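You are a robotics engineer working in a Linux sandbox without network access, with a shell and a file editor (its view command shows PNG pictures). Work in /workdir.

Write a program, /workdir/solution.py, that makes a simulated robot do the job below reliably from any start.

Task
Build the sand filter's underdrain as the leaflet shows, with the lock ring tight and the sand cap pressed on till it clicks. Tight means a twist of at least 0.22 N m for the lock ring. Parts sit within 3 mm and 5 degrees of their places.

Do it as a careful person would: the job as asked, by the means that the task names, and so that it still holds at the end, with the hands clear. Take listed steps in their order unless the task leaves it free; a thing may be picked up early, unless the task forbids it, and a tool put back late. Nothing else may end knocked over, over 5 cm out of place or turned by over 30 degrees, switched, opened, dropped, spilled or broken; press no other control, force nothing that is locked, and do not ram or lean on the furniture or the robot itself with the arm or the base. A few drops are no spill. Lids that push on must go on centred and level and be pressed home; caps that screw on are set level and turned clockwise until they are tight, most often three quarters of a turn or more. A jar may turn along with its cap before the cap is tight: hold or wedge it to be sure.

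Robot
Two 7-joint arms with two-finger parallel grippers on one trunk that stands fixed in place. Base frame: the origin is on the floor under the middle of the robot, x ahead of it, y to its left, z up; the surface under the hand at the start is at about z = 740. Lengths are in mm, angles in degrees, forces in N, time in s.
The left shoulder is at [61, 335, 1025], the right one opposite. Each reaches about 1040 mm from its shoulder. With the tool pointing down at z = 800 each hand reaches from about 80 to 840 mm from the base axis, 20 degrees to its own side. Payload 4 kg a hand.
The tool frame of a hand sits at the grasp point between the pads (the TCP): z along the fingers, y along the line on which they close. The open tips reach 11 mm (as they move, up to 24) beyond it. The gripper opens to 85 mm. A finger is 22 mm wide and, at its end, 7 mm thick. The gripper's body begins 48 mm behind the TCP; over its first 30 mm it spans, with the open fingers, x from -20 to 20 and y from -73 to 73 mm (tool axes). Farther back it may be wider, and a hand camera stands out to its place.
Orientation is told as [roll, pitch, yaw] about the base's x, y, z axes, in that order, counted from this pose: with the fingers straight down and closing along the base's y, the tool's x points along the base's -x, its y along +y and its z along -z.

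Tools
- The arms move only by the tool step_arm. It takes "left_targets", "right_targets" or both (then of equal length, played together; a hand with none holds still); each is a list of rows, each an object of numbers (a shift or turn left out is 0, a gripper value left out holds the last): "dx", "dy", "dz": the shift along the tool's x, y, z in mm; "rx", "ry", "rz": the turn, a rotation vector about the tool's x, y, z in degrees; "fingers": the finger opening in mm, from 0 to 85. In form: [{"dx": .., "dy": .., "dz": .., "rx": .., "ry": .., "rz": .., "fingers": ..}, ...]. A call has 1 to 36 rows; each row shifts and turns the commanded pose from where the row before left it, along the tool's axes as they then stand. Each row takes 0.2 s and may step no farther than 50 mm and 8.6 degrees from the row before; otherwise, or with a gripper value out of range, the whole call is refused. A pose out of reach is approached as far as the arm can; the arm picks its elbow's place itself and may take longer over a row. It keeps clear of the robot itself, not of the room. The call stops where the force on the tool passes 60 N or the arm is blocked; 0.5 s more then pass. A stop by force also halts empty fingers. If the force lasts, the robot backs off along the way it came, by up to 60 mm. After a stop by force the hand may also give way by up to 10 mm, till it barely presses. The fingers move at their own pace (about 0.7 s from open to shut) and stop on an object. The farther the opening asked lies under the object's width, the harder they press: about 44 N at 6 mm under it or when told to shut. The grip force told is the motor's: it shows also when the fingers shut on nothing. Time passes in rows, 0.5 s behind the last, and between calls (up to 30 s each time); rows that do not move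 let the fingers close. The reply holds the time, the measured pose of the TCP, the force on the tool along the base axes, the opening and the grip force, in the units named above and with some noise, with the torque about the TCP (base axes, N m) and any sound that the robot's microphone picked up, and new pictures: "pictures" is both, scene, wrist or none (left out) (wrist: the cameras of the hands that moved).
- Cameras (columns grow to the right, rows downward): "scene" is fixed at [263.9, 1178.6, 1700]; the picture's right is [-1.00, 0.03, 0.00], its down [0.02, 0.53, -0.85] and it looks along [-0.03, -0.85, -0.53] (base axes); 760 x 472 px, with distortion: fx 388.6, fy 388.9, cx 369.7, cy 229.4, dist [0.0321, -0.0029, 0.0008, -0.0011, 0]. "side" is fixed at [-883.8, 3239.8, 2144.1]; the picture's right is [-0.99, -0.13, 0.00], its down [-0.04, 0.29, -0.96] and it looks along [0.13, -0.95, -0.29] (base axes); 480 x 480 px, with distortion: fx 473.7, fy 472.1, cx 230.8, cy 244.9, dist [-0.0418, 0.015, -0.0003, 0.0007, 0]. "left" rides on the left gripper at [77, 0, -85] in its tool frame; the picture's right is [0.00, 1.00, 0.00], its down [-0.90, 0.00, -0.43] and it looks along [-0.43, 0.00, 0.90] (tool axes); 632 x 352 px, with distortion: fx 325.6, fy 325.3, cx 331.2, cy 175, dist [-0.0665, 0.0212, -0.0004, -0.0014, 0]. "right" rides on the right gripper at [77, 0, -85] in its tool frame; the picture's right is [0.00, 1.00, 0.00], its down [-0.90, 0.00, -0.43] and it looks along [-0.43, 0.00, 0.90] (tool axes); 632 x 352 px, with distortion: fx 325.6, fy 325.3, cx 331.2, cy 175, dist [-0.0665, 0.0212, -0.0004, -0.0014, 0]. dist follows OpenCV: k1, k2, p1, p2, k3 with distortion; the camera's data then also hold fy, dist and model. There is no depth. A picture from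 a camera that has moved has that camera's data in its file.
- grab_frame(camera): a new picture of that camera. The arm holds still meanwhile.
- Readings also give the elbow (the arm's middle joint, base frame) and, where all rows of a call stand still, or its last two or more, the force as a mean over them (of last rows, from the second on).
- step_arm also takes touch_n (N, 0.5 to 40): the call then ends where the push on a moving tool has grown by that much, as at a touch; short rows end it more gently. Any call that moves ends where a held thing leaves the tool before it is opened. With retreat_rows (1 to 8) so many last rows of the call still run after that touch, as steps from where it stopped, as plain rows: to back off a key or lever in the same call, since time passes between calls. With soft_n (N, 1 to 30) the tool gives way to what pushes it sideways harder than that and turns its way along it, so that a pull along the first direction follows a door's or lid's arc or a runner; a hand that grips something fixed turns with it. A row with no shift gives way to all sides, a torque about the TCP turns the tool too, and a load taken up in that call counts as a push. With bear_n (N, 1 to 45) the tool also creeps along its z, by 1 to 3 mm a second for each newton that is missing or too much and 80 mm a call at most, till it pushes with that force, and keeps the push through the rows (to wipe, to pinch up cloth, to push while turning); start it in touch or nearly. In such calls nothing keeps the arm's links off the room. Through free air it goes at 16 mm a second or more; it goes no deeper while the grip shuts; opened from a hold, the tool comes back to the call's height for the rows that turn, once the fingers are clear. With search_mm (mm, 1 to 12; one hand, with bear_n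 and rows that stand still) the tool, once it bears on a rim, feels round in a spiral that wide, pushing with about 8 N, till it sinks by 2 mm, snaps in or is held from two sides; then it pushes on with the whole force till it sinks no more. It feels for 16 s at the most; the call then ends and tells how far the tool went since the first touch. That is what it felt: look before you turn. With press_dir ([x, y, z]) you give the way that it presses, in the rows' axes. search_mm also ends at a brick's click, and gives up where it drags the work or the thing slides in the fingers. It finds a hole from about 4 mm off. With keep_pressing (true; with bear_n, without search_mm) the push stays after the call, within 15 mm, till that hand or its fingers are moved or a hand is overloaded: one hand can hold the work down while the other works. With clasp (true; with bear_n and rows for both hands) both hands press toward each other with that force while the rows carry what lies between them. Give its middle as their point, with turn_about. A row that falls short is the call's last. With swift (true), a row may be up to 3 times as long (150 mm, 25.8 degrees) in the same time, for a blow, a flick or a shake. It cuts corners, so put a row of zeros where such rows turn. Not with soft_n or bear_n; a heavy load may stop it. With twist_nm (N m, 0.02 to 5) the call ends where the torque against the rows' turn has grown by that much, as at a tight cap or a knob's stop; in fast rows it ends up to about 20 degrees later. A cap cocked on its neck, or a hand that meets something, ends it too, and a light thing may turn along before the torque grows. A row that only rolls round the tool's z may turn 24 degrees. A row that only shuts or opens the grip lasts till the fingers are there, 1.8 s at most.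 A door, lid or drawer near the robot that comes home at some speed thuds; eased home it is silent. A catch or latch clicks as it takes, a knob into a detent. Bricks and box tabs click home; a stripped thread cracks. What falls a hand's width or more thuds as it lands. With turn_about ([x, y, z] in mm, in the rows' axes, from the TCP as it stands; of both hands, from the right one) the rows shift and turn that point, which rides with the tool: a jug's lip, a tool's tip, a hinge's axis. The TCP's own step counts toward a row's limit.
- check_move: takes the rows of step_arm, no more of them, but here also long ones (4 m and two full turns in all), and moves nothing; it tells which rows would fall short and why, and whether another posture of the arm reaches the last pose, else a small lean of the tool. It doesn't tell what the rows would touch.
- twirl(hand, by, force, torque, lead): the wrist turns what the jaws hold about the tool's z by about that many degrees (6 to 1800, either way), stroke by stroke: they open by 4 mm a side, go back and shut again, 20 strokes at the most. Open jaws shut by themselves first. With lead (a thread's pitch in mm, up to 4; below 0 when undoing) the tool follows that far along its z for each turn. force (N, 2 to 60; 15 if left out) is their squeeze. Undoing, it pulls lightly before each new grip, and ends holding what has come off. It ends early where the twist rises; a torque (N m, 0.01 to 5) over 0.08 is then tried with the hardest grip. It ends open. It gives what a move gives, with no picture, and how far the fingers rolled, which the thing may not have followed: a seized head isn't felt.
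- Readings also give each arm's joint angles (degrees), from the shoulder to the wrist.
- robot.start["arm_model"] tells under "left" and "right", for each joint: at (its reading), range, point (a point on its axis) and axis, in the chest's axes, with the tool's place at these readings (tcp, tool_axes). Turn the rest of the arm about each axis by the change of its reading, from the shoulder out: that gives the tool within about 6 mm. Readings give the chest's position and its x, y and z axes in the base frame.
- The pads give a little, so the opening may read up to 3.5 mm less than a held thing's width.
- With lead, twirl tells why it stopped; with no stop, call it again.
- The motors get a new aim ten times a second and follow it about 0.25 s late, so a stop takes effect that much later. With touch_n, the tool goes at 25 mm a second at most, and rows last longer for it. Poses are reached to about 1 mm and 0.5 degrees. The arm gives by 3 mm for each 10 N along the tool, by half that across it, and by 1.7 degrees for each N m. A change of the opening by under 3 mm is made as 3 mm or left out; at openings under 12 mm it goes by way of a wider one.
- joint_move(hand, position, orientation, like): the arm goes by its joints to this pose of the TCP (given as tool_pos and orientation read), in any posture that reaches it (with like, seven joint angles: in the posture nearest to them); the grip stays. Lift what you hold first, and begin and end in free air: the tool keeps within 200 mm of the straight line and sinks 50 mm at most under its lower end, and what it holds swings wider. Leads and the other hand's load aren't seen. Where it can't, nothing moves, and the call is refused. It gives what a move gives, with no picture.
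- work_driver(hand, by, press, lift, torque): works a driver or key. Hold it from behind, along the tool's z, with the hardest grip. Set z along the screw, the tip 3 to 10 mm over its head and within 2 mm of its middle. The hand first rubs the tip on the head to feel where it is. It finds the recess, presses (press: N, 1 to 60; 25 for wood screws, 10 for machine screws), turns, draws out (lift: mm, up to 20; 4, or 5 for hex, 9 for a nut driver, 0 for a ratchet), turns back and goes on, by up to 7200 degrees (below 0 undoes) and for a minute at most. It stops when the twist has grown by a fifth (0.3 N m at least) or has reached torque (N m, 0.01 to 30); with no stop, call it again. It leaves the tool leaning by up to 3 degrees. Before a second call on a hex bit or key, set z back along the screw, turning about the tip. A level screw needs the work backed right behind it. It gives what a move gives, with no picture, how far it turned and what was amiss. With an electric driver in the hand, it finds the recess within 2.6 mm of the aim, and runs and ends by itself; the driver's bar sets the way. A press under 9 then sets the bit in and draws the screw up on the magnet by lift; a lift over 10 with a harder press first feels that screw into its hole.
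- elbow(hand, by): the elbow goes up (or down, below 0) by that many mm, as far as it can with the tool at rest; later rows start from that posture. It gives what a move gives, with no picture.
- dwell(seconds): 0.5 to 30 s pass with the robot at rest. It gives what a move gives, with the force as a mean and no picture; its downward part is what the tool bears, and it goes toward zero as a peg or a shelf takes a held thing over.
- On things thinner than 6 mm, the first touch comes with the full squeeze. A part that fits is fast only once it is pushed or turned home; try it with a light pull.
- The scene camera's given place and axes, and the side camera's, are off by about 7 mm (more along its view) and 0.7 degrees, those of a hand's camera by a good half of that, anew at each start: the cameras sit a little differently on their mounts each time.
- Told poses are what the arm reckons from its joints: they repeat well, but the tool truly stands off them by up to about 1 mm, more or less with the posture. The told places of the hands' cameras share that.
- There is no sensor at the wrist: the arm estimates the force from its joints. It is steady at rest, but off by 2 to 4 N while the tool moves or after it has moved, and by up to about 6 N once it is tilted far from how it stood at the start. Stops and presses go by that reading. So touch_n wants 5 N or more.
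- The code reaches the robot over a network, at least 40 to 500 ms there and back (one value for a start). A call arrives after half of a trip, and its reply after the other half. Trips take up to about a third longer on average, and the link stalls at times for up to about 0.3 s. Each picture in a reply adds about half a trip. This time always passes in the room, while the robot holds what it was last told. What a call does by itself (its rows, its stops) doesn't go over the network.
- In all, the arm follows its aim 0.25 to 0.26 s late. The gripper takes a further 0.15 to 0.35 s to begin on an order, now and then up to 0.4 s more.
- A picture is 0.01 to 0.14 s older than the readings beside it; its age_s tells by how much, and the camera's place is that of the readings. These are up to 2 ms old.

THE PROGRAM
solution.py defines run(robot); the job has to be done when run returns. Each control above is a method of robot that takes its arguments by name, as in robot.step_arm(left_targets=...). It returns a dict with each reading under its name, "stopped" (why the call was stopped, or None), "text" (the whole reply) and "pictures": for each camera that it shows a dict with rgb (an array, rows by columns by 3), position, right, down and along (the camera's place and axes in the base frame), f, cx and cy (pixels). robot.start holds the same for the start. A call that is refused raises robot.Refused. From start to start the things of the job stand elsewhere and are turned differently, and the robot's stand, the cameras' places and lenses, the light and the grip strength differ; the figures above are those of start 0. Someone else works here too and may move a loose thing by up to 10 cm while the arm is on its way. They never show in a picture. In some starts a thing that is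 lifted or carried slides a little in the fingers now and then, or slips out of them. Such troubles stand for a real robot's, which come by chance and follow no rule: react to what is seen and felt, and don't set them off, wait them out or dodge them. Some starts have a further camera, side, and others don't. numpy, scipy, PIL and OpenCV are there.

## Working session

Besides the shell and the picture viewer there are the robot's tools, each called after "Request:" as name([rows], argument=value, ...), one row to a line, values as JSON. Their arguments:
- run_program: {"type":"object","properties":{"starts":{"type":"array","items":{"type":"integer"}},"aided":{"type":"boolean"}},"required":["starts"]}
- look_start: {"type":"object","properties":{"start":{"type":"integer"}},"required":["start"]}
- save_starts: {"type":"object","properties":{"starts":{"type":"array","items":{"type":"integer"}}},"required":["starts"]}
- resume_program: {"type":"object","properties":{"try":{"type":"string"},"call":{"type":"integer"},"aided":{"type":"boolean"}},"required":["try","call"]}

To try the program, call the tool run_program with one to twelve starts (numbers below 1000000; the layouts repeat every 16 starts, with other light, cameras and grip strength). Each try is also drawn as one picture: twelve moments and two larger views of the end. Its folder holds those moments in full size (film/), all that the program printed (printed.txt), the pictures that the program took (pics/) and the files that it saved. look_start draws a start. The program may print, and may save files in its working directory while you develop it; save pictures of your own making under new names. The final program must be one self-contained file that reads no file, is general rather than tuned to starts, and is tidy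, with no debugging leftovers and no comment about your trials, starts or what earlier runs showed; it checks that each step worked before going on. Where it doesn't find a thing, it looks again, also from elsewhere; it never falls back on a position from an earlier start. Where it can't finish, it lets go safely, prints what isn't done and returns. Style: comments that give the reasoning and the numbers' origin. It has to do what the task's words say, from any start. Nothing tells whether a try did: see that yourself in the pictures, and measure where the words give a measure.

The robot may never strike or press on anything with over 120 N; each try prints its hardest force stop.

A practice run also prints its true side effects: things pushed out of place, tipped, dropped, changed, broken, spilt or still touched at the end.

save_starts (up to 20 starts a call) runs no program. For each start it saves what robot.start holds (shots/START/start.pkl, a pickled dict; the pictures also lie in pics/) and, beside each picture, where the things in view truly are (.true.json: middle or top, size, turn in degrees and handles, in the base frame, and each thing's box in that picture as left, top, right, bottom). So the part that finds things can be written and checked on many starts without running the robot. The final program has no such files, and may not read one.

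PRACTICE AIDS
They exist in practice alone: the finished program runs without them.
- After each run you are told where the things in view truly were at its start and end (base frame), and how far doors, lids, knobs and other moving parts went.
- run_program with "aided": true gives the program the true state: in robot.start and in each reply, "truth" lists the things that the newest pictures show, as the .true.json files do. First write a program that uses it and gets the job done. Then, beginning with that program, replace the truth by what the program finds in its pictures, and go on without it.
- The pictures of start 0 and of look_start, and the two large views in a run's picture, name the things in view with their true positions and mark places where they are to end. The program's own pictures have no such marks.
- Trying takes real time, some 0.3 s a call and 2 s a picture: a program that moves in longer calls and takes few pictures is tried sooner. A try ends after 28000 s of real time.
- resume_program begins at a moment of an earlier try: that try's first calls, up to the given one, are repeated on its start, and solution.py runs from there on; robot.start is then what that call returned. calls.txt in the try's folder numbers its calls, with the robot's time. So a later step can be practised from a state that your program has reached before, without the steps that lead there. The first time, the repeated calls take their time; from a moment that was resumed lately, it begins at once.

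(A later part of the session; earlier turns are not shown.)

```bash
cd /workdir && cat src/60_world.py src/65_grasps.py src/30_parts.py
```

```text
# ---------------------------------------------------------------------------
# What lies where.
# ---------------------------------------------------------------------------

class World:
    """The table and the things on it, kept up to date from every picture."""

    def __init__(self):
        self.table = 740.0                      # as the task gives it; measured with the cameras' mounts
        self.border = None                      # outline of the table top, as far as seen
        self.things = []

    def all(self, kind):
        return [t for t in self.things if t.kind is kind]

    def one(self, kind):
        return next(iter(self.all(kind)), None)

    def missing(self):
        return [kind for kind in PARTS + (HOLDER,)
                if sum(not t.doubt for t in self.all(kind)) < (8 if kind is LATERAL else 1)]

    def room_on_table(self, point):
        return cv2.pointPolygonTest(self.border, (float(point[0]), float(point[1])), True)

    def map_table(self, pictures):
        """The table top is the convex hull of all that shows its colour."""
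        points = [] if self.border is None else [self.border]
        for picture in pictures:
            teal = cv2.morphologyEx((picture.classes == TEAL).astype(np.uint8), cv2.MORPH_OPEN, np.ones((15, 15)))
            if teal.any():
                corners = cv2.convexHull(cv2.findNonZero(teal))[:, 0]
                points.append(picture.on_plane(corners, Z * self.table)[:, :2].astype(np.float32))
        if not points:
            raise Setback("the table isn't in view")
        self.border = cv2.convexHull(np.vstack(points))[:, 0]

    def map_leaflet(self, pictures):
        """Search for the board as a white area with bare table before it and to both its sides."""
        best, spans = np.array([800.0, 0.0, 0.0]), ((280, 20), (360, 30), (30, 5))
        for margin in (24, 6):
            ups, sides = np.array([0.1, 0.2, 0.3, 0.45])[:, None] * (139, 0, 263), np.linspace(-185, 185, 12)[:, None] * Y
            inside = np.vstack([sides + margin * unit((139, 0, 263)), ups + Y * (210 - margin), ups - Y * (210 - margin)])
            outside = np.vstack([sides - X * margin, ups + Y * (210 + margin), ups - Y * (210 + margin)])
            grid = np.stack(np.meshgrid(*[np.arange(-s, s + 0.1, d) for s, d in spans]), -1).reshape(-1, 3) + best
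            score = np.zeros(len(grid))
            for yaw in np.unique(grid[:, 2]):
                rows = grid[:, 2] == yaw
                origins = np.column_stack([grid[rows, :2], np.full(rows.sum(), self.table)])[:, None]
                for picture in pictures:
                    a, b = (picture.class_at(picture.project((origins + points @ turn(Z * yaw).T).reshape(-1, 3)))
                            .reshape(rows.sum(), -1) for points in (inside, outside))
                    score[rows] += np.sum(((a == WHITE) & (b == TEAL)) - 1.0 * (a == TEAL), 1)
            best, spans = grid[score.argmax()], ((32, 4), (40, 5), (6, 1))
        self.things = [t for t in self.things if t.kind is not LEAFLET]
        if score.max() > 12:
            self.things.append(Thing(LEAFLET, pose((*best[:2], self.table), turn(Z * best[2]))))

    def others(self, thing):
        return [t for t in self.things if t is not thing and not t.doubt]

    def track(self, picture, thing, window=6.0, taken=None):
        """Refit a resting thing near its last pose. Returns the fit and the mean vote under it."""
        votes, others = evidence(picture, thing.kind, taken), self.others(thing)
        fit = refine([picture], thing.kind, thing.pose, others=others, reaches=(3, 2, 1.5, 1.5))
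        if fit.support < 0.85:
            start = slide(picture, thing.kind, thing.pose, votes, window)[1]
            fit = max(fit, refine([picture], thing.kind, start, others=others), key=lambda f: f.support)
        return fit, coverage(picture, thing.kind, fit.pose, votes)[1]

    def observe(self, picture, skip=()):
        """Bring the map in line with a picture. Returns the things that it bears out."""
        taken, confirmed = off_table(picture), []
        for thing in self.things:
            if thing.doubt or not picture.may_show(thing):
                continue
            if thing.kind is not LEAFLET and not thing.built_in and thing not in skip:
                fit, vote = self.track(picture, thing)
                if fit.support > 0.65 and fit.share > 0.3 and vote > 0.2:
                    confirmed.append(thing)
                    if fit.share > 0.55:
                        thing.pose = fit.pose
                elif fit.share > 0.3 and (vote < -0.2 or fit.share > 0.7 and fit.support < 0.55 and thing.kind is not PIPE):
                    thing.doubt = 100.0         # it is gone from there, by 10 cm at most if someone moved it
                    continue
            taken |= grow(picture.silhouette(thing.kind, thing.pose), 8 if thing.kind is LEAFLET else 3)
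        unsure = [t for t in self.things if t not in confirmed and not t.built_in and t not in skip]
        kinds = [kind for kind in PARTS + (HOLDER,) if kind in self.missing() or any(t.kind is kind for t in unsure)]
        for kind, fit in detect(picture, kinds, taken, self.table, self.others(None)):
            found = Thing(kind, fit.pose)
            if fit.support < 0.7 or fit.share < 0.55 or self.room_on_table(found.middle) < 0:
                continue
            # It is a thing that was missed at its place, else a new one, else one that has moved unseen.
            same = sorted((t for t in unsure if t.kind is kind), key=lambda t: (not t.doubt, norm(t.middle - found.middle)))
            near = [t for t in same if norm(t.middle - found.middle) < (25 if not t.doubt else 130)]
            if not near and len(self.all(kind)) < (8 if kind is LATERAL else 1):
                self.things.append(found)
                confirmed.append(found)
            elif same:
                thing = (near + same)[0]
                thing.pose, thing.doubt = fit.pose, 0.0
                unsure.remove(thing)
                confirmed.append(thing)
        return confirmed

    def calibrate(self, arm, pictures):
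        """Find the mount, and the table's height, at which the things keep their places in all these pictures."""
        things = [t for t in self.others(None) if t.kind in PARTS and t.kind is not PIPE]
        motion, errors = np.zeros(6), [np.inf]
        for window in (14, 4):
            sightings = []
            for picture in pictures:
                for i, thing in enumerate(things):
                    if picture.may_show(thing):
                        fit, vote = self.track(picture, thing, window)
                        if fit.support > 0.7 and fit.share > 0.7 and vote > 0.3:
                            sightings.append((picture, i, picture.project(carry(fit.pose, [thing.kind.middle]))[0]))
            if len(sightings) < 12:
                return False
            middles = np.array([t.middle for t in things])

            def misfit(x):
                mount = moved(GIVEN_MOUNT, GIVEN_MOUNT, x[:6])
                places = middles + np.column_stack([x[7:].reshape(-1, 2), np.full(len(things), x[6])])
                for picture in pictures:
                    picture.mount_at(mount)
                pixels = np.concatenate([p.project(places[i:i + 1])[0] - pixel for p, i, pixel in sightings])
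                # The task gives the mount's error as about 4 mm and 0.4 degrees; a sighting is good to 0.5 px.
                return np.concatenate([pixels / 0.5, x[:3] / 8, x[3:6] / 0.8, x[6:] / 30])

            x = least_squares(misfit, np.concatenate([motion, np.zeros(1 + 2 * len(things))]), loss="soft_l1").x
            errors, motion = np.abs(misfit(x)[:2 * len(sightings)]) * 0.5, x[:6]
            for thing, shift in zip(things, x[7:].reshape(-1, 2)):
                thing.pose = shifted(thing.pose, (*shift, 0))
            self.set_table(self.table + x[6])
        arm.mount, arm.table = moved(GIVEN_MOUNT, GIVEN_MOUNT, motion), self.table
        return np.median(errors) < 0.8

    def set_table(self, height):
        for thing in self.things:
            thing.pose = shifted(thing.pose, Z * (height - self.table))
        self.table = height

    def obstacles(self, but=()):
        """Points on all things; one that has gone astray blocks the whole patch where it may be."""
        clouds = [np.zeros((0, 3))]
        for thing in self.things:
            if thing not in but:
                clouds.append(thing.cloud)
                if thing.doubt and thing.kind is PIPE:
                    clouds += [thing.cloud[::20] + r * level(a) for r in (50, 100) for a in range(0, 360, 20)]
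        return np.vstack(clouds)


def clearance(arm, p, opening, points, limit=40.0):
    """The least distance from the hand at pose p, and from what it holds, to these points."""
    boxes = hand_boxes(opening)
    local = carry(inverse(p), points)
    local = local[(np.abs(local[:, :2]).max(1) < 100 + limit) & (local[:, 2] < boxes[0, 1, 2] + limit)]
    gap = gap_to_boxes(boxes, local)
    if arm.held is not None:
        gap = min(gap, thing_clearance(arm.held.kind, p @ arm.grip, points, limit))
    return min(gap, limit)


def thing_clearance(kind, at, points, limit=40.0):
    """The least distance from the cylinder round a thing to these points."""
    local = carry(inverse(at), points) - kind.middle
    out = np.maximum(np.hypot(local[:, 0], local[:, 1]) - kind.radius, 0)
    beyond = np.maximum(np.abs(local[:, 2]) - kind.length / 2, 0)
    return float(np.hypot(out, beyond).min(initial=limit))


# ---------------------------------------------------------------------------
# Where the fingers can take a thing.
# ---------------------------------------------------------------------------

Grasp = namedtuple("Grasp", "cost arm tool opening")
LEANS = (0, 8, -8, 16, -16, 24, -24, 32, -32)


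def standing_grasps(thing):
    """Tool poses round a thing that stands, each with its lean."""
    kind = thing.kind
    # The pipe is built in as it is taken, and only a lean with the camera up leaves the hub in view under it.
    for pitch in [p for p in LEANS if p >= 0 or kind is not PIPE]:
        for yaw in range(0, 360, 15):
            axes = tool_axes(yaw, pitch)
            # A leaning pad hangs lowest at one corner, so it meets the thing 5 mm from that corner.
            tip = (-6 * np.sign(round(axes[2, 0], 3)) * (not kind.aside), kind.aside, tip_reach(kind.width - 3))
            point = carry(thing.pose, Z * kind.tips) + Z * (11 - abs(tip[0])) * abs(axes[2, 0])
            yield abs(pitch), pose(point - axes @ tip, axes)


def lying_grasps(thing, table):
    """Tool poses across a thing that lies. The only one without a lean has the camera over the end at z = 0."""
    width = thing.kind.width
    corners = np.array([(x, side * (w / 2 + 7), tip_reach(w)) for x in (-11, 11) for side in (-1, 1) for w in (width, width + 16)])
    for reverse in (0, 180):
        for pitch in LEANS:
            for roll in (0, 7, -7, 14, -14):
                axes = tool_axes(heading(thing.axis) + reverse, pitch, roll)
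                # The tips pass the axis by 11 mm if that keeps them 2 mm over the table, and by 4 at the least.
                tool = pose(thing.middle - axes[:, 2] * (tip_reach(width) - 11), axes)
                short = max(table + 2 - carry(tool, corners)[:, 2].min(), 0) / -axes[2, 2]
                if short < 7:
                    yield np.hypot(pitch, roll) + reverse / 180, backed(tool, short)


def grasps(thing, table):
    return standing_grasps(thing) if thing.tilt < 20 else lying_grasps(thing, table)


def viewpoint(tool):
    """Back from a grasp and to the side, so that the thing shows near the picture's middle."""
    return tool @ pose((-20, 0, -70))


# ---------------------------------------------------------------------------
# The parts. Sizes were measured in close pictures. Each has its axis along z;
# z = 0 is the face that goes on first, for a lateral its middle (knob at -50).
# ---------------------------------------------------------------------------

def hub_mesh():
    """A dish with eight notches, 15 wide and chamfered, round a threaded spigot."""
    solids = [lathe([(0, 0), (45, 0), (45, 7), (40, 7), (40, 4), (0, 4)], 48),
              lathe([(0, 4), (16.2, 4), (16.5, 40), (16.5, 61), (16, 64), (14.05, 64), (0, 5)], 32)]
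    for notch in range(0, 360, 45):
        corners = []
        for z, half_gap in ((5, 7.5), (21.4, 7.5), (24.3, 9.2)):
            for radius, steps in ((44.9, 4), (40, 2)):
                gap = np.degrees(np.arcsin(half_gap / radius))
                corners += [radius * level(notch + a) + z * Z for a in np.linspace(gap, 45 - gap, steps)]
        solids.append(hull(corners))
    return Mesh(*solids)


def lateral_mesh():
    """Knob, neck, slotted tube and two octagons, 28 across their flats."""
    corner = 14 / np.cos(np.pi / 8)
    return Mesh(rod(9.25, -50, -46), rod(7, -46.5, -38), rod(corner, -38.3, -32, 8),
                rod(12.3, -32.5, 43), rod(corner, 42.5, 50, 8))


def leaflet_mesh():
    """An A3 board leaning back on a stand; the origin is the middle of its lower edge."""
    board = [(x + back, y, z) for x, z in ((0, 1), (139, 263)) for y in (-210, 210) for back in (0, 3)]
    stand = [(x, y, z) for x, z in ((6, 0), (193, 0), (193, 4), (125, 225)) for y in (-205, 205)]
    return Mesh(hull(board), hull(stand))


class Kind:
    """A sort of thing.

    tilts: the angles of its axis from upright at which it can rest, the usual one first.
    width, tips: its width between the pads, and how far down it the finger tips go.
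    seat: its height over the table when it is built in.
    aside: how far its axis lies off the fingers' middle, if it is taken by its wall."""

    def __init__(self, name, colour, mesh, tilts, period=0, width=0.0, tips=0.0, seat=0.0, aside=0.0):
        self.name, self.colour, self.mesh, self.tilts = name, colour, mesh, tilts
        self.width, self.tips, self.seat, self.aside = width, tips, seat, aside
        self.period = period                    # degrees after which it looks the same; 0 if round
        low, high = mesh.points.min(0), mesh.points.max(0)
        self.middle = (low + high) / 2
        self.length = high[2] - low[2]
        self.radius = float(np.hypot(mesh.points[:, 0], mesh.points[:, 1]).max())
        self.size = float(np.linalg.norm(mesh.points - self.middle, axis=1).max())
        self.cloud = mesh.cloud(12 if self.size > 100 else 5)

    def resting(self, place, tilt, yaw):
        """Its pose with its middle over place, resting at place's height."""
        rotation = turn(Z * yaw) @ turn(Y * tilt)
        position = place - rotation @ self.middle
        position[2] = place[2] - (self.mesh.points @ rotation[2]).min()
        return pose(position, rotation)


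def ring(*profile, sides=40):
    return Mesh(lathe(profile, sides))


WHITE, GREY, BLACK, RED, ORANGE, YELLOW, GREEN, BLUE, TEAL, HIDDEN = range(10)
HUB = Kind("filter hub", BLACK, hub_mesh(), (0, 180, 119), 45, width=32.5, tips=36)
LATERAL = Kind("slotted lateral", WHITE, lateral_mesh(), (90, 180), 45, width=24.6)
COVER = Kind("hub cover", GREY, ring(
    (17.5, 0), (44.3, 0), (44.3, 3.2), (25.8, 5.5), (25.8, 13.5), (17.5, 13.5)),
    (0, 180), width=51.6, tips=6.3, seat=24.3)
SEAL = Kind("sealing ring", RED, ring((17.5, 0), (25, 0), (25, 7.5), (17.5, 7.5)),
            (0, 90), width=11, tips=1.5, seat=38, aside=19.1)
LOCK = Kind("lock ring", BLUE, ring((17.4, 0), (27.8, 0), (27.8, 16), (17.4, 16)),
            (0, 90), width=55.6, tips=3, seat=46)
PIPE = Kind("standpipe", WHITE, ring(
    (10, 0), (12.5, 0), (12.5, 113), (16.3, 113), (16.3, 116), (12.5, 116), (12.5, 175), (10, 175), sides=32),
    (0, 88, 180), width=25, tips=132, seat=34)
BASKET = Kind("diffuser basket", BLACK, ring(
    (13.3, 0), (19, 0), (19, 3), (27.5, 22), (28.6, 22), (28.6, 32), (25.2, 32), (25.2, 22), (16.5, 3), (13.3, 3)),
    (0, 180, 66, 90), width=57.2, tips=16, seat=149)
SHIELD = Kind("diffuser shield", GREEN, ring((13.2, 0), (29, 0), (29, 2), (17.7, 4), (17.7, 12), (13.2, 12)),
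              (0, 180), width=35.4, tips=4.8, seat=181)
CAP = Kind("sand cap", ORANGE, ring(
    (13, 0), (16.5, 0), (16.5, 16), (6.4, 22.8), (0, 22.8), (0, 14), (13, 14), sides=32),
    (0, 90, 146, 180), width=33, tips=3, seat=197.5)
HOLDER = Kind("pipe holder", YELLOW, ring((0, 0), (36, 0), (36, 5), (20, 5), (20, 26), (14, 26), (14, 5), (0, 5)), (0,))
LEAFLET = Kind("leaflet", WHITE, leaflet_mesh(), (0,), 360)
MOUTH = Kind("spigot's mouth", BLACK, Mesh(rod(14.05, 63.9, 64, 64)), (0,))
PARTS = (HUB, LATERAL, COVER, SEAL, LOCK, PIPE, BASKET, SHIELD, CAP)      # in the leaflet's order


class Thing:
    """A thing on the table, as last seen."""

    def __init__(self, kind, at):
        self.kind, self.pose = kind, at
        self.built_in = False
        self.doubt = 0.0                        # how far it may lie from its pose

    @property
    def middle(self):
        return carry(self.pose, self.kind.middle)

    @property
    def axis(self):
        return self.pose[:3, 2]

    @property
    def cloud(self):
        return carry(self.pose, self.kind.cloud)

    @property
    def tilt(self):
        return angle_between(self.axis, Z)
```

```bash
cd /workdir && cat src/40_vision.py
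```

```text
# ---------------------------------------------------------------------------
# Seeing. Only the hand cameras are used: the fixed ones may stand metres away.
# ---------------------------------------------------------------------------

# The hand camera's given place and axes (right, down, along) in the tool frame.
GIVEN_MOUNT = pose((77, 0, -85), turn(Y * -25.5) @ turn(Z * 90))


def tip_reach(opening):
    """How far the finger tips stand beyond the TCP: they swing on links 57 long (11 open, 24 shut)."""
    return np.sqrt(57.1 ** 2 - (opening / 2 - 4.9) ** 2) - 32.5


def finger_blocks(opening):
    """Corners of the convex blocks of both fingers that show in the hand's picture."""
    tip, y = tip_reach(opening), opening / 2
    blocks = [[(11, y, tip), (11, y + 7, tip), (11, y, tip - 38), (11, y + 7, tip - 38)],
              [(8, y + 7, tip - 6), (8, y + 13, tip - 6), (8, y + 7, tip - 38), (8, y + 15, tip - 38)],
              [(17, y + 1, tip - 37), (17, y + 14, tip - 37), (12, y + 34, tip - 45), (12, y + 45, -55), (20, y / 2, -55)]]
    return [np.array([(front * x, side * y, z) for x, y, z in block for front in (-1, 1)])
            for block in blocks for side in (-1, 1)]


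def colour_classes(rgb):
    """Each pixel's colour class, and the table's brightness.

    Light and colour cast differ, so colours are taken as log ratios to the teal table's.
    Each limit lies about midway between the two classes that it parts."""
    log = np.log(cv2.GaussianBlur(rgb, (0, 0), 0.9) + 6)
    red, blue, bright = log[..., 0] - log[..., 1], log[..., 2] - log[..., 1], log[..., 1]
    table = (red < -0.17) & (red > -0.55) & (np.abs(blue) < 0.14) & (bright > 4.1)
    base = (-0.36, -0.02, 4.75)
    if table.sum() > 3000:
        base = np.median(red[table]), np.median(blue[table]), np.percentile(bright[table], 60)
    red, blue, bright = red - base[0], blue - base[1], bright - base[2]
    classes = np.select(
        [(red < -0.3) & (bright > 0.15), blue > 0.25, (blue < -0.13) & (red < 0.03), (blue < -0.35) & (blue < -1.15 * red),
         (red > 0.55) & (blue < -0.4 * red), red > 0.6, (bright < -0.62) & (red > 0.12), bright < -1.05,
         (red > 0.18) & (blue > 0.022), red > 0.18],
        [HIDDEN, BLUE, GREEN, YELLOW, ORANGE, RED, BLACK, BLACK, GREY, WHITE], TEAL)      # the first is pool water
    return classes.astype(np.uint8), float(np.exp(base[2]))


class Picture:
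    """A hand camera's picture with the pose of the tool that carried it."""

    def __init__(self, data, tool, opening, mount):
        self.data, self.tool = data, tool
        self.lens = np.array([[data["f"], 0, data["cx"]], [0, data.get("fy", data["f"]), data["cy"]], [0, 0, 1]])
        self.dist = np.array(data.get("dist", np.zeros(5)), float)
        rgb = np.asarray(data["rgb"], np.float32)
        self.classes, brightness = colour_classes(rgb)
        self.rgb = cv2.GaussianBlur(rgb, (0, 0), 0.6) * (120 / brightness)
        self.height, self.width = self.classes.shape
        self.mount_at(mount)
        fingers = np.zeros_like(self.classes)
        for block in finger_blocks(opening):
            cv2.fillConvexPoly(fingers, cv2.convexHull(self.project(carry(tool, block)).astype(np.int32)), 1)
        # 4 mm of mounting error shifts the fingers by 11 px until the mount has been measured.
        margin = 27 if mount is GIVEN_MOUNT else 7
        self.classes[cv2.dilate(fingers, np.ones((margin, margin))) > 0] = HIDDEN

    def mount_at(self, mount):
        self.camera = self.tool @ mount
        self.eye = self.camera[:3, 3]

    def project(self, points):
        local = (points - self.eye) @ self.camera[:3, :3]
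        # The lens formula holds inside the picture only, so what lies far outside is pinned there.
        x, y = np.clip(local[..., :2] / np.maximum(local[..., 2:], 1.0), -2, 2).T
        k1, k2, p1, p2, k3 = self.dist
        rr = x * x + y * y
        gain = 1 + rr * (k1 + rr * (k2 + rr * k3))
        bent = np.array([x * gain + 2 * p1 * x * y + p2 * (rr + 2 * x * x),
                         y * gain + p1 * (rr + 2 * y * y) + 2 * p2 * x * y]).T
        return bent * np.diag(self.lens)[:2] + self.lens[:2, 2]

    def on_plane(self, pixels, point, normal=Z):
        """Where the rays through these pixels meet a plane."""
        flat = cv2.undistortPoints(np.array(pixels, float).reshape(-1, 1, 2), self.lens, self.dist)[:, 0]
        rays = np.column_stack([flat, np.ones(len(flat))]) @ self.camera[:3, :3].T
        return self.eye + rays * (np.dot(point - self.eye, normal) / (rays @ normal))[:, None]

    def class_at(self, pixels):
        u, v = np.round(pixels).astype(int).T
        inside = (u >= 2) & (v >= 2) & (u < self.width - 2) & (v < self.height - 2)
        return np.where(inside, self.classes[v * inside, u * inside], HIDDEN)

    def scale(self, point):
        """Pixels per mm at this point."""
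        return self.lens[0, 0] / max(np.dot(point - self.eye, self.camera[:3, 2]), 30.0)

    def stencil(self, kind, at):
        """The thing's silhouette as a small mask, and that mask's upper left corner."""
        pixels = self.project(carry(at, kind.mesh.points))
        corner = np.floor(pixels.min(0)).astype(int)
        mask = np.zeros((np.ceil(pixels.max(0)).astype(int) - corner + 1)[::-1], np.uint8)
        faces = kind.mesh.faces[kind.mesh.facing(carry(inverse(at), self.eye))]
        for face in ((pixels - corner) * 16).astype(np.int32)[faces]:
            cv2.fillConvexPoly(mask, face, 1, shift=4)
        return mask, corner

    def silhouette(self, kind, at):
        mask, corner = self.stencil(kind, at)
        return cut(mask, -corner, (self.height, self.width)) > 0

    def may_show(self, thing):
        return bool((self.class_at(self.project(thing.cloud[::5])) != HIDDEN).any())

    def edges(self, kind, at, reach, others=()):
        """Look for the thing's edges within reach pixels of where the pose puts them.

        For each edge point in view: the point, the pixels that it crosses its edge by per mm of
        shift, how far off the picture's edge lies, that edge's weight, and whether it is a contour."""
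        eye = carry(inverse(at), self.eye)
        spacing = max(1.5, 3 / self.scale(carry(at, kind.middle)))
        points, along, contour = kind.mesh.outline(eye, spacing)
        use = ~kind.mesh.hides(eye, points)
        total = max(np.sum(contour & use), 1)
        points, along = carry(at, points), along @ at[:3, :3].T
        pixels = self.project(points)
        across = (self.project(points + 0.05 * along) - pixels) @ [[0, 1], [-1, 0]]
        across /= np.maximum(np.linalg.norm(across, axis=1, keepdims=True), 1e-9)
        use &= self.class_at(pixels) != HIDDEN
        for other in others:
            near = use & (distance_to_line(other.middle, self.eye, points) < other.kind.size)
            if near.any():
                back = inverse(other.pose)
                use[near] = ~other.kind.mesh.hides(carry(back, self.eye), carry(back, points[near]), 1.5)
        points, pixels, across, contour = points[use], pixels[use], across[use], contour[use]
        if not use.any():
            return Edges(points, points, *np.zeros((2, 0)), contour, 0.0)
        steps = np.arange(-reach - 1, reach + 1.1, 0.5)
        colours = 0
        for aside in (-1, 0, 1):                # three lines side by side, against the grain
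            line = (pixels + aside * across @ [[0, 1], [-1, 0]])[:, None] + steps[:, None] * across[:, None]
            colours += cv2.remap(self.rgb, line.astype(np.float32), None, cv2.INTER_LINEAR,
                                 borderMode=cv2.BORDER_REPLICATE) / 3
        slope = np.linalg.norm(colours[:, 2:] - colours[:, :-2], axis=2)
        before, here, after, steps = slope[:, :-2], slope[:, 1:-1], slope[:, 2:], steps[2:-2]
        merit = np.minimum(here, 18) * np.exp(-(steps / reach) ** 2) * ((here > before) & (here >= after))
        best = np.arange(len(merit)), merit.argmax(1)
        bend = np.minimum(before[best] - 2 * here[best] + after[best], -1e-6)
        offset = steps[best[1]] + np.clip(0.25 * (before[best] - after[best]) / bend, -0.25, 0.25)
        # Grain alone makes slopes of up to 3 grey levels a pixel; a clear edge makes 10 or more.
        weight = np.clip((here[best] - 3) / 7, 0, 1) * (merit[best] > 0)
        gain = np.column_stack([np.sum((self.project(points + 0.05 * e) - pixels) * across, 1) / 0.05 for e in (X, Y, Z)])
        return Edges(points, gain, offset, weight, contour, contour.sum() / total)


Edges = namedtuple("Edges", "points gain offset weight contour share")
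# support: the part of the contour in view that lies on an edge; share: the part that is in view.
Fit = namedtuple("Fit", "pose support share")


def cut(image, corner, shape, fill=0):
    """A window of an image that may reach over its border."""
    shift = np.array([[1, 0, -corner[0]], [0, 1, -corner[1]]], float)
    return cv2.warpAffine(image, shift, (int(shape[1]), int(shape[0])), flags=cv2.INTER_NEAREST, borderValue=fill)


def distance_to_line(point, start, ends):
    rays = ends - start
    along = np.clip(rays @ (point - start) / np.sum(rays * rays, 1), 0, 1)
    return np.linalg.norm(start + along[:, None] * rays - point, axis=1)


def motion_gain(edges, frame):
    """Pixels of edge shift for each mm along and each degree about the axes of a frame."""
    gain, arm = edges.gain @ frame[:3, :3], carry(inverse(frame), edges.points)
    return np.hstack([gain, np.radians(np.cross(arm, gain))])


def moved(p, frame, motion):
    return frame @ pose(motion[:3], turn(motion[3:])) @ inverse(frame) @ p


def robust(edges, reach):
    """Weights that let stray edges count little."""
    return edges.weight * np.where(edges.contour, 1.0, 0.5) / (1 + (edges.offset / (0.3 * reach)) ** 2)


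# How far a fit may move a thing, as shifts and turns; 0 holds it.
ON_TABLE = (20, 20, 0, 0, 0, 20)
FREE = (10, 10, 10, 10, 10, 10)


def refine(pictures, kind, at, freedom=ON_TABLE, axes=np.eye(3), others=(), reaches=(4, 3, 2, 1.5, 1.5)):
    """Move a thing until its edges lie on the pictures' edges."""
    freedom, total = np.array(freedom, float), np.zeros(6)
    if not kind.period:                         # a round thing's turn about its axis doesn't show
        freedom[3:] *= np.abs(at[:3, 2] @ axes) < 0.97
    for reach in reaches:
        frame = pose(carry(at, kind.middle), axes)
        found = [picture.edges(kind, at, reach, others) for picture in pictures]
        gain = np.vstack([motion_gain(e, frame) for e in found]) * freedom
        offset = np.concatenate([e.offset for e in found])
        # Neighbouring edge points err together, so each counts as a fifth of a measurement.
        weight = np.concatenate([robust(e, reach) for e in found]) * 0.2
        step = np.linalg.solve(gain.T @ (gain * weight[:, None]) + np.eye(6), gain.T @ (weight * offset) - total)
        total += step
        at = moved(at, frame, step * freedom)
    return judge(pictures, kind, at, others)


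def judge(pictures, kind, at, others=()):
    """How well the pictures bear out this pose. An edge counts within 1 px or 0.5 mm."""
    hits, count, share = 0.0, 0, 0.0
    for picture in pictures:
        slack = max(1.0, 0.5 * picture.scale(carry(at, kind.middle)))
        e = picture.edges(kind, at, slack + 1, others)
        hits += np.sum(np.minimum(2 * e.weight, 1) * e.contour * (np.abs(e.offset) < slack))
        count += e.contour.sum()
        share = max(share, e.share)
    return Fit(at, hits / max(count, 1), share)


def evidence(picture, kind, taken=None):
    """What each pixel says for a thing covering it: its colour is for it, bare table against it."""
    votes = np.full(10, -0.3, np.float32)
    votes[TEAL], votes[HIDDEN] = -1, 0
    if kind.colour in (WHITE, GREY):
        votes[[WHITE, GREY, BLACK]] = 0.3, 0.3, 0       # these two hues lie close, and slots look black
    votes[kind.colour] = 1
    votes = votes[picture.classes]
    if kind is BASKET:                                  # the table shows between its slats
        votes = cv2.morphologyEx(votes, cv2.MORPH_CLOSE, np.ones((11, 11)))
    if taken is not None:
        votes[taken] = np.minimum(votes[taken], -0.1).clip(-0.3)
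    return votes


def slide(picture, kind, at, votes, window, normal=Z):
    """Shift a pose by up to window mm, square to normal, to where its silhouette gets the most votes."""
    middle = carry(at, kind.middle)
    mask, corner = picture.stencil(kind, at)
    pad = int(min(window * picture.scale(middle), 150)) + 1
    sums = cv2.matchTemplate(cut(votes, corner - pad, np.add(mask.shape, 2 * pad)), mask.astype(np.float32), cv2.TM_CCORR)
    v, u = np.indices(sums.shape) - pad
    best = np.argmax(sums - 0.02 * np.hypot(u, v))      # ties go to the smaller shift
    pixel = picture.project(middle[None]) + [u.flat[best], v.flat[best]]
    return sums.flat[best], shifted(at, picture.on_plane(pixel, middle, normal)[0] - middle)


def coverage(picture, kind, at, votes):
    """The votes under a silhouette: their sum, and their mean over what is in view."""
    under = picture.silhouette(kind, at) & (picture.classes != HIDDEN)
    total = float(votes[under].sum())
    return total, total / max(under.sum(), 1)


def explain(picture, kinds, blob, taken, table, others=()):
    """The kind and resting pose that best account for a patch of colour: (merit, kind, fit) or None."""
    v, u = np.nonzero(blob)
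    inner = np.argmin((u - u.mean()) ** 2 + (v - v.mean()) ** 2)
    pixel = (u.mean(), v.mean()) if len(kinds) == 1 else (u[inner], v[inner])
    trials = []
    for kind in kinds:
        votes = evidence(picture, kind, taken)
        for tilt in kind.tilts:
            lift = carry(kind.resting(np.zeros(3), tilt, 0), kind.middle)[2]
            place = picture.on_plane(pixel, Z * (table + lift))[0] - Z * lift
            if np.dot(place - picture.eye, picture.camera[:3, 2]) < 60 + lift:
                continue
            if tilt % 180:
                yaws = range(0, 360, 12 if kind.size > 45 else 30)
            else:
                yaws = range(0, max(kind.period, 1), 9)
            tried = [slide(picture, kind, kind.resting(place, tilt, yaw), votes, kind.size) for yaw in yaws]
            tried.sort(key=lambda t: -t[0])
            # The silhouette's shape changes with its place, so the best ones are slid once more.
            trials += [(*slide(picture, kind, at, votes, 8), kind, tilt, votes) for _, at in tried[:3]]
    trials.sort(key=lambda t: -t[0])
    best = None
    for total, at, kind, tilt, votes in trials[:7]:
        if total < max(0.6 * trials[0][0], 30):
            break
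        fit = refine([picture], kind, at, others=others)
        total, mean = coverage(picture, kind, fit.pose, votes)
        merit = total * fit.support * (1.0 if tilt == kind.tilts[0] else 0.85)
        if mean > 0.35 and fit.support > 0.55 and fit.share > 0.3 and (best is None or merit > best[0]):
            best = merit, kind, fit
    return best


def blobs(picture, colours, taken, table):
    """Unexplained patches of these colours, largest first. Plank joints and fringes are too thin to count."""
    mask = (np.isin(picture.classes, colours) & ~taken).astype(np.uint8)
    count, labels, stats, centres = cv2.connectedComponentsWithStats(cv2.morphologyEx(mask, cv2.MORPH_OPEN, np.ones((3, 3))))
    for i in np.argsort(-stats[1:, cv2.CC_STAT_AREA]) + 1:
        place = picture.on_plane(centres[i], Z * table)[0]
        if stats[i, cv2.CC_STAT_AREA] > max(40, 150 * picture.scale(place) ** 2):      # 150 mm2: a quarter of the cap
            yield labels == i


def grow(mask, pixels):
    return cv2.dilate(mask.astype(np.uint8), np.ones((2 * pixels + 1, 2 * pixels + 1))) > 0


def detect(picture, kinds, taken, table, others=()):
    """Things of these kinds that rest on the table outside the taken pixels: a list of (kind, fit)."""
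    found, taken, others = [], taken.copy(), list(others)
    for colours in ((RED,), (ORANGE,), (YELLOW,), (GREEN,), (BLUE,), (BLACK,), (WHITE, GREY)):
        matching = [kind for kind in kinds if kind.colour in colours]
        failed = np.zeros_like(taken)
        for _ in range(14 if matching else 0):
            blob = next(blobs(picture, colours, taken | failed, table), None)
            if blob is None:
                break
            best = explain(picture, matching, blob, taken, table, others)
            outline = None if best is None else grow(picture.silhouette(best[1], best[2].pose), 2)
            if best is None or not (outline & blob).any():
                failed |= blob
            if best is not None:
                found.append(best[1:])
                others.append(Thing(best[1], best[2].pose))
                taken |= outline
    return found


def off_table(picture):
    """Pixels beyond the table top, which is convex: floor and pool are no parts."""
    teal = cv2.morphologyEx((picture.classes == TEAL).astype(np.uint8), cv2.MORPH_OPEN, np.ones((7, 7)))
    top = np.zeros_like(teal)
    if teal.any():
        cv2.fillConvexPoly(top, cv2.convexHull(cv2.findNonZero(teal)), 1)
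    return top == 0
```

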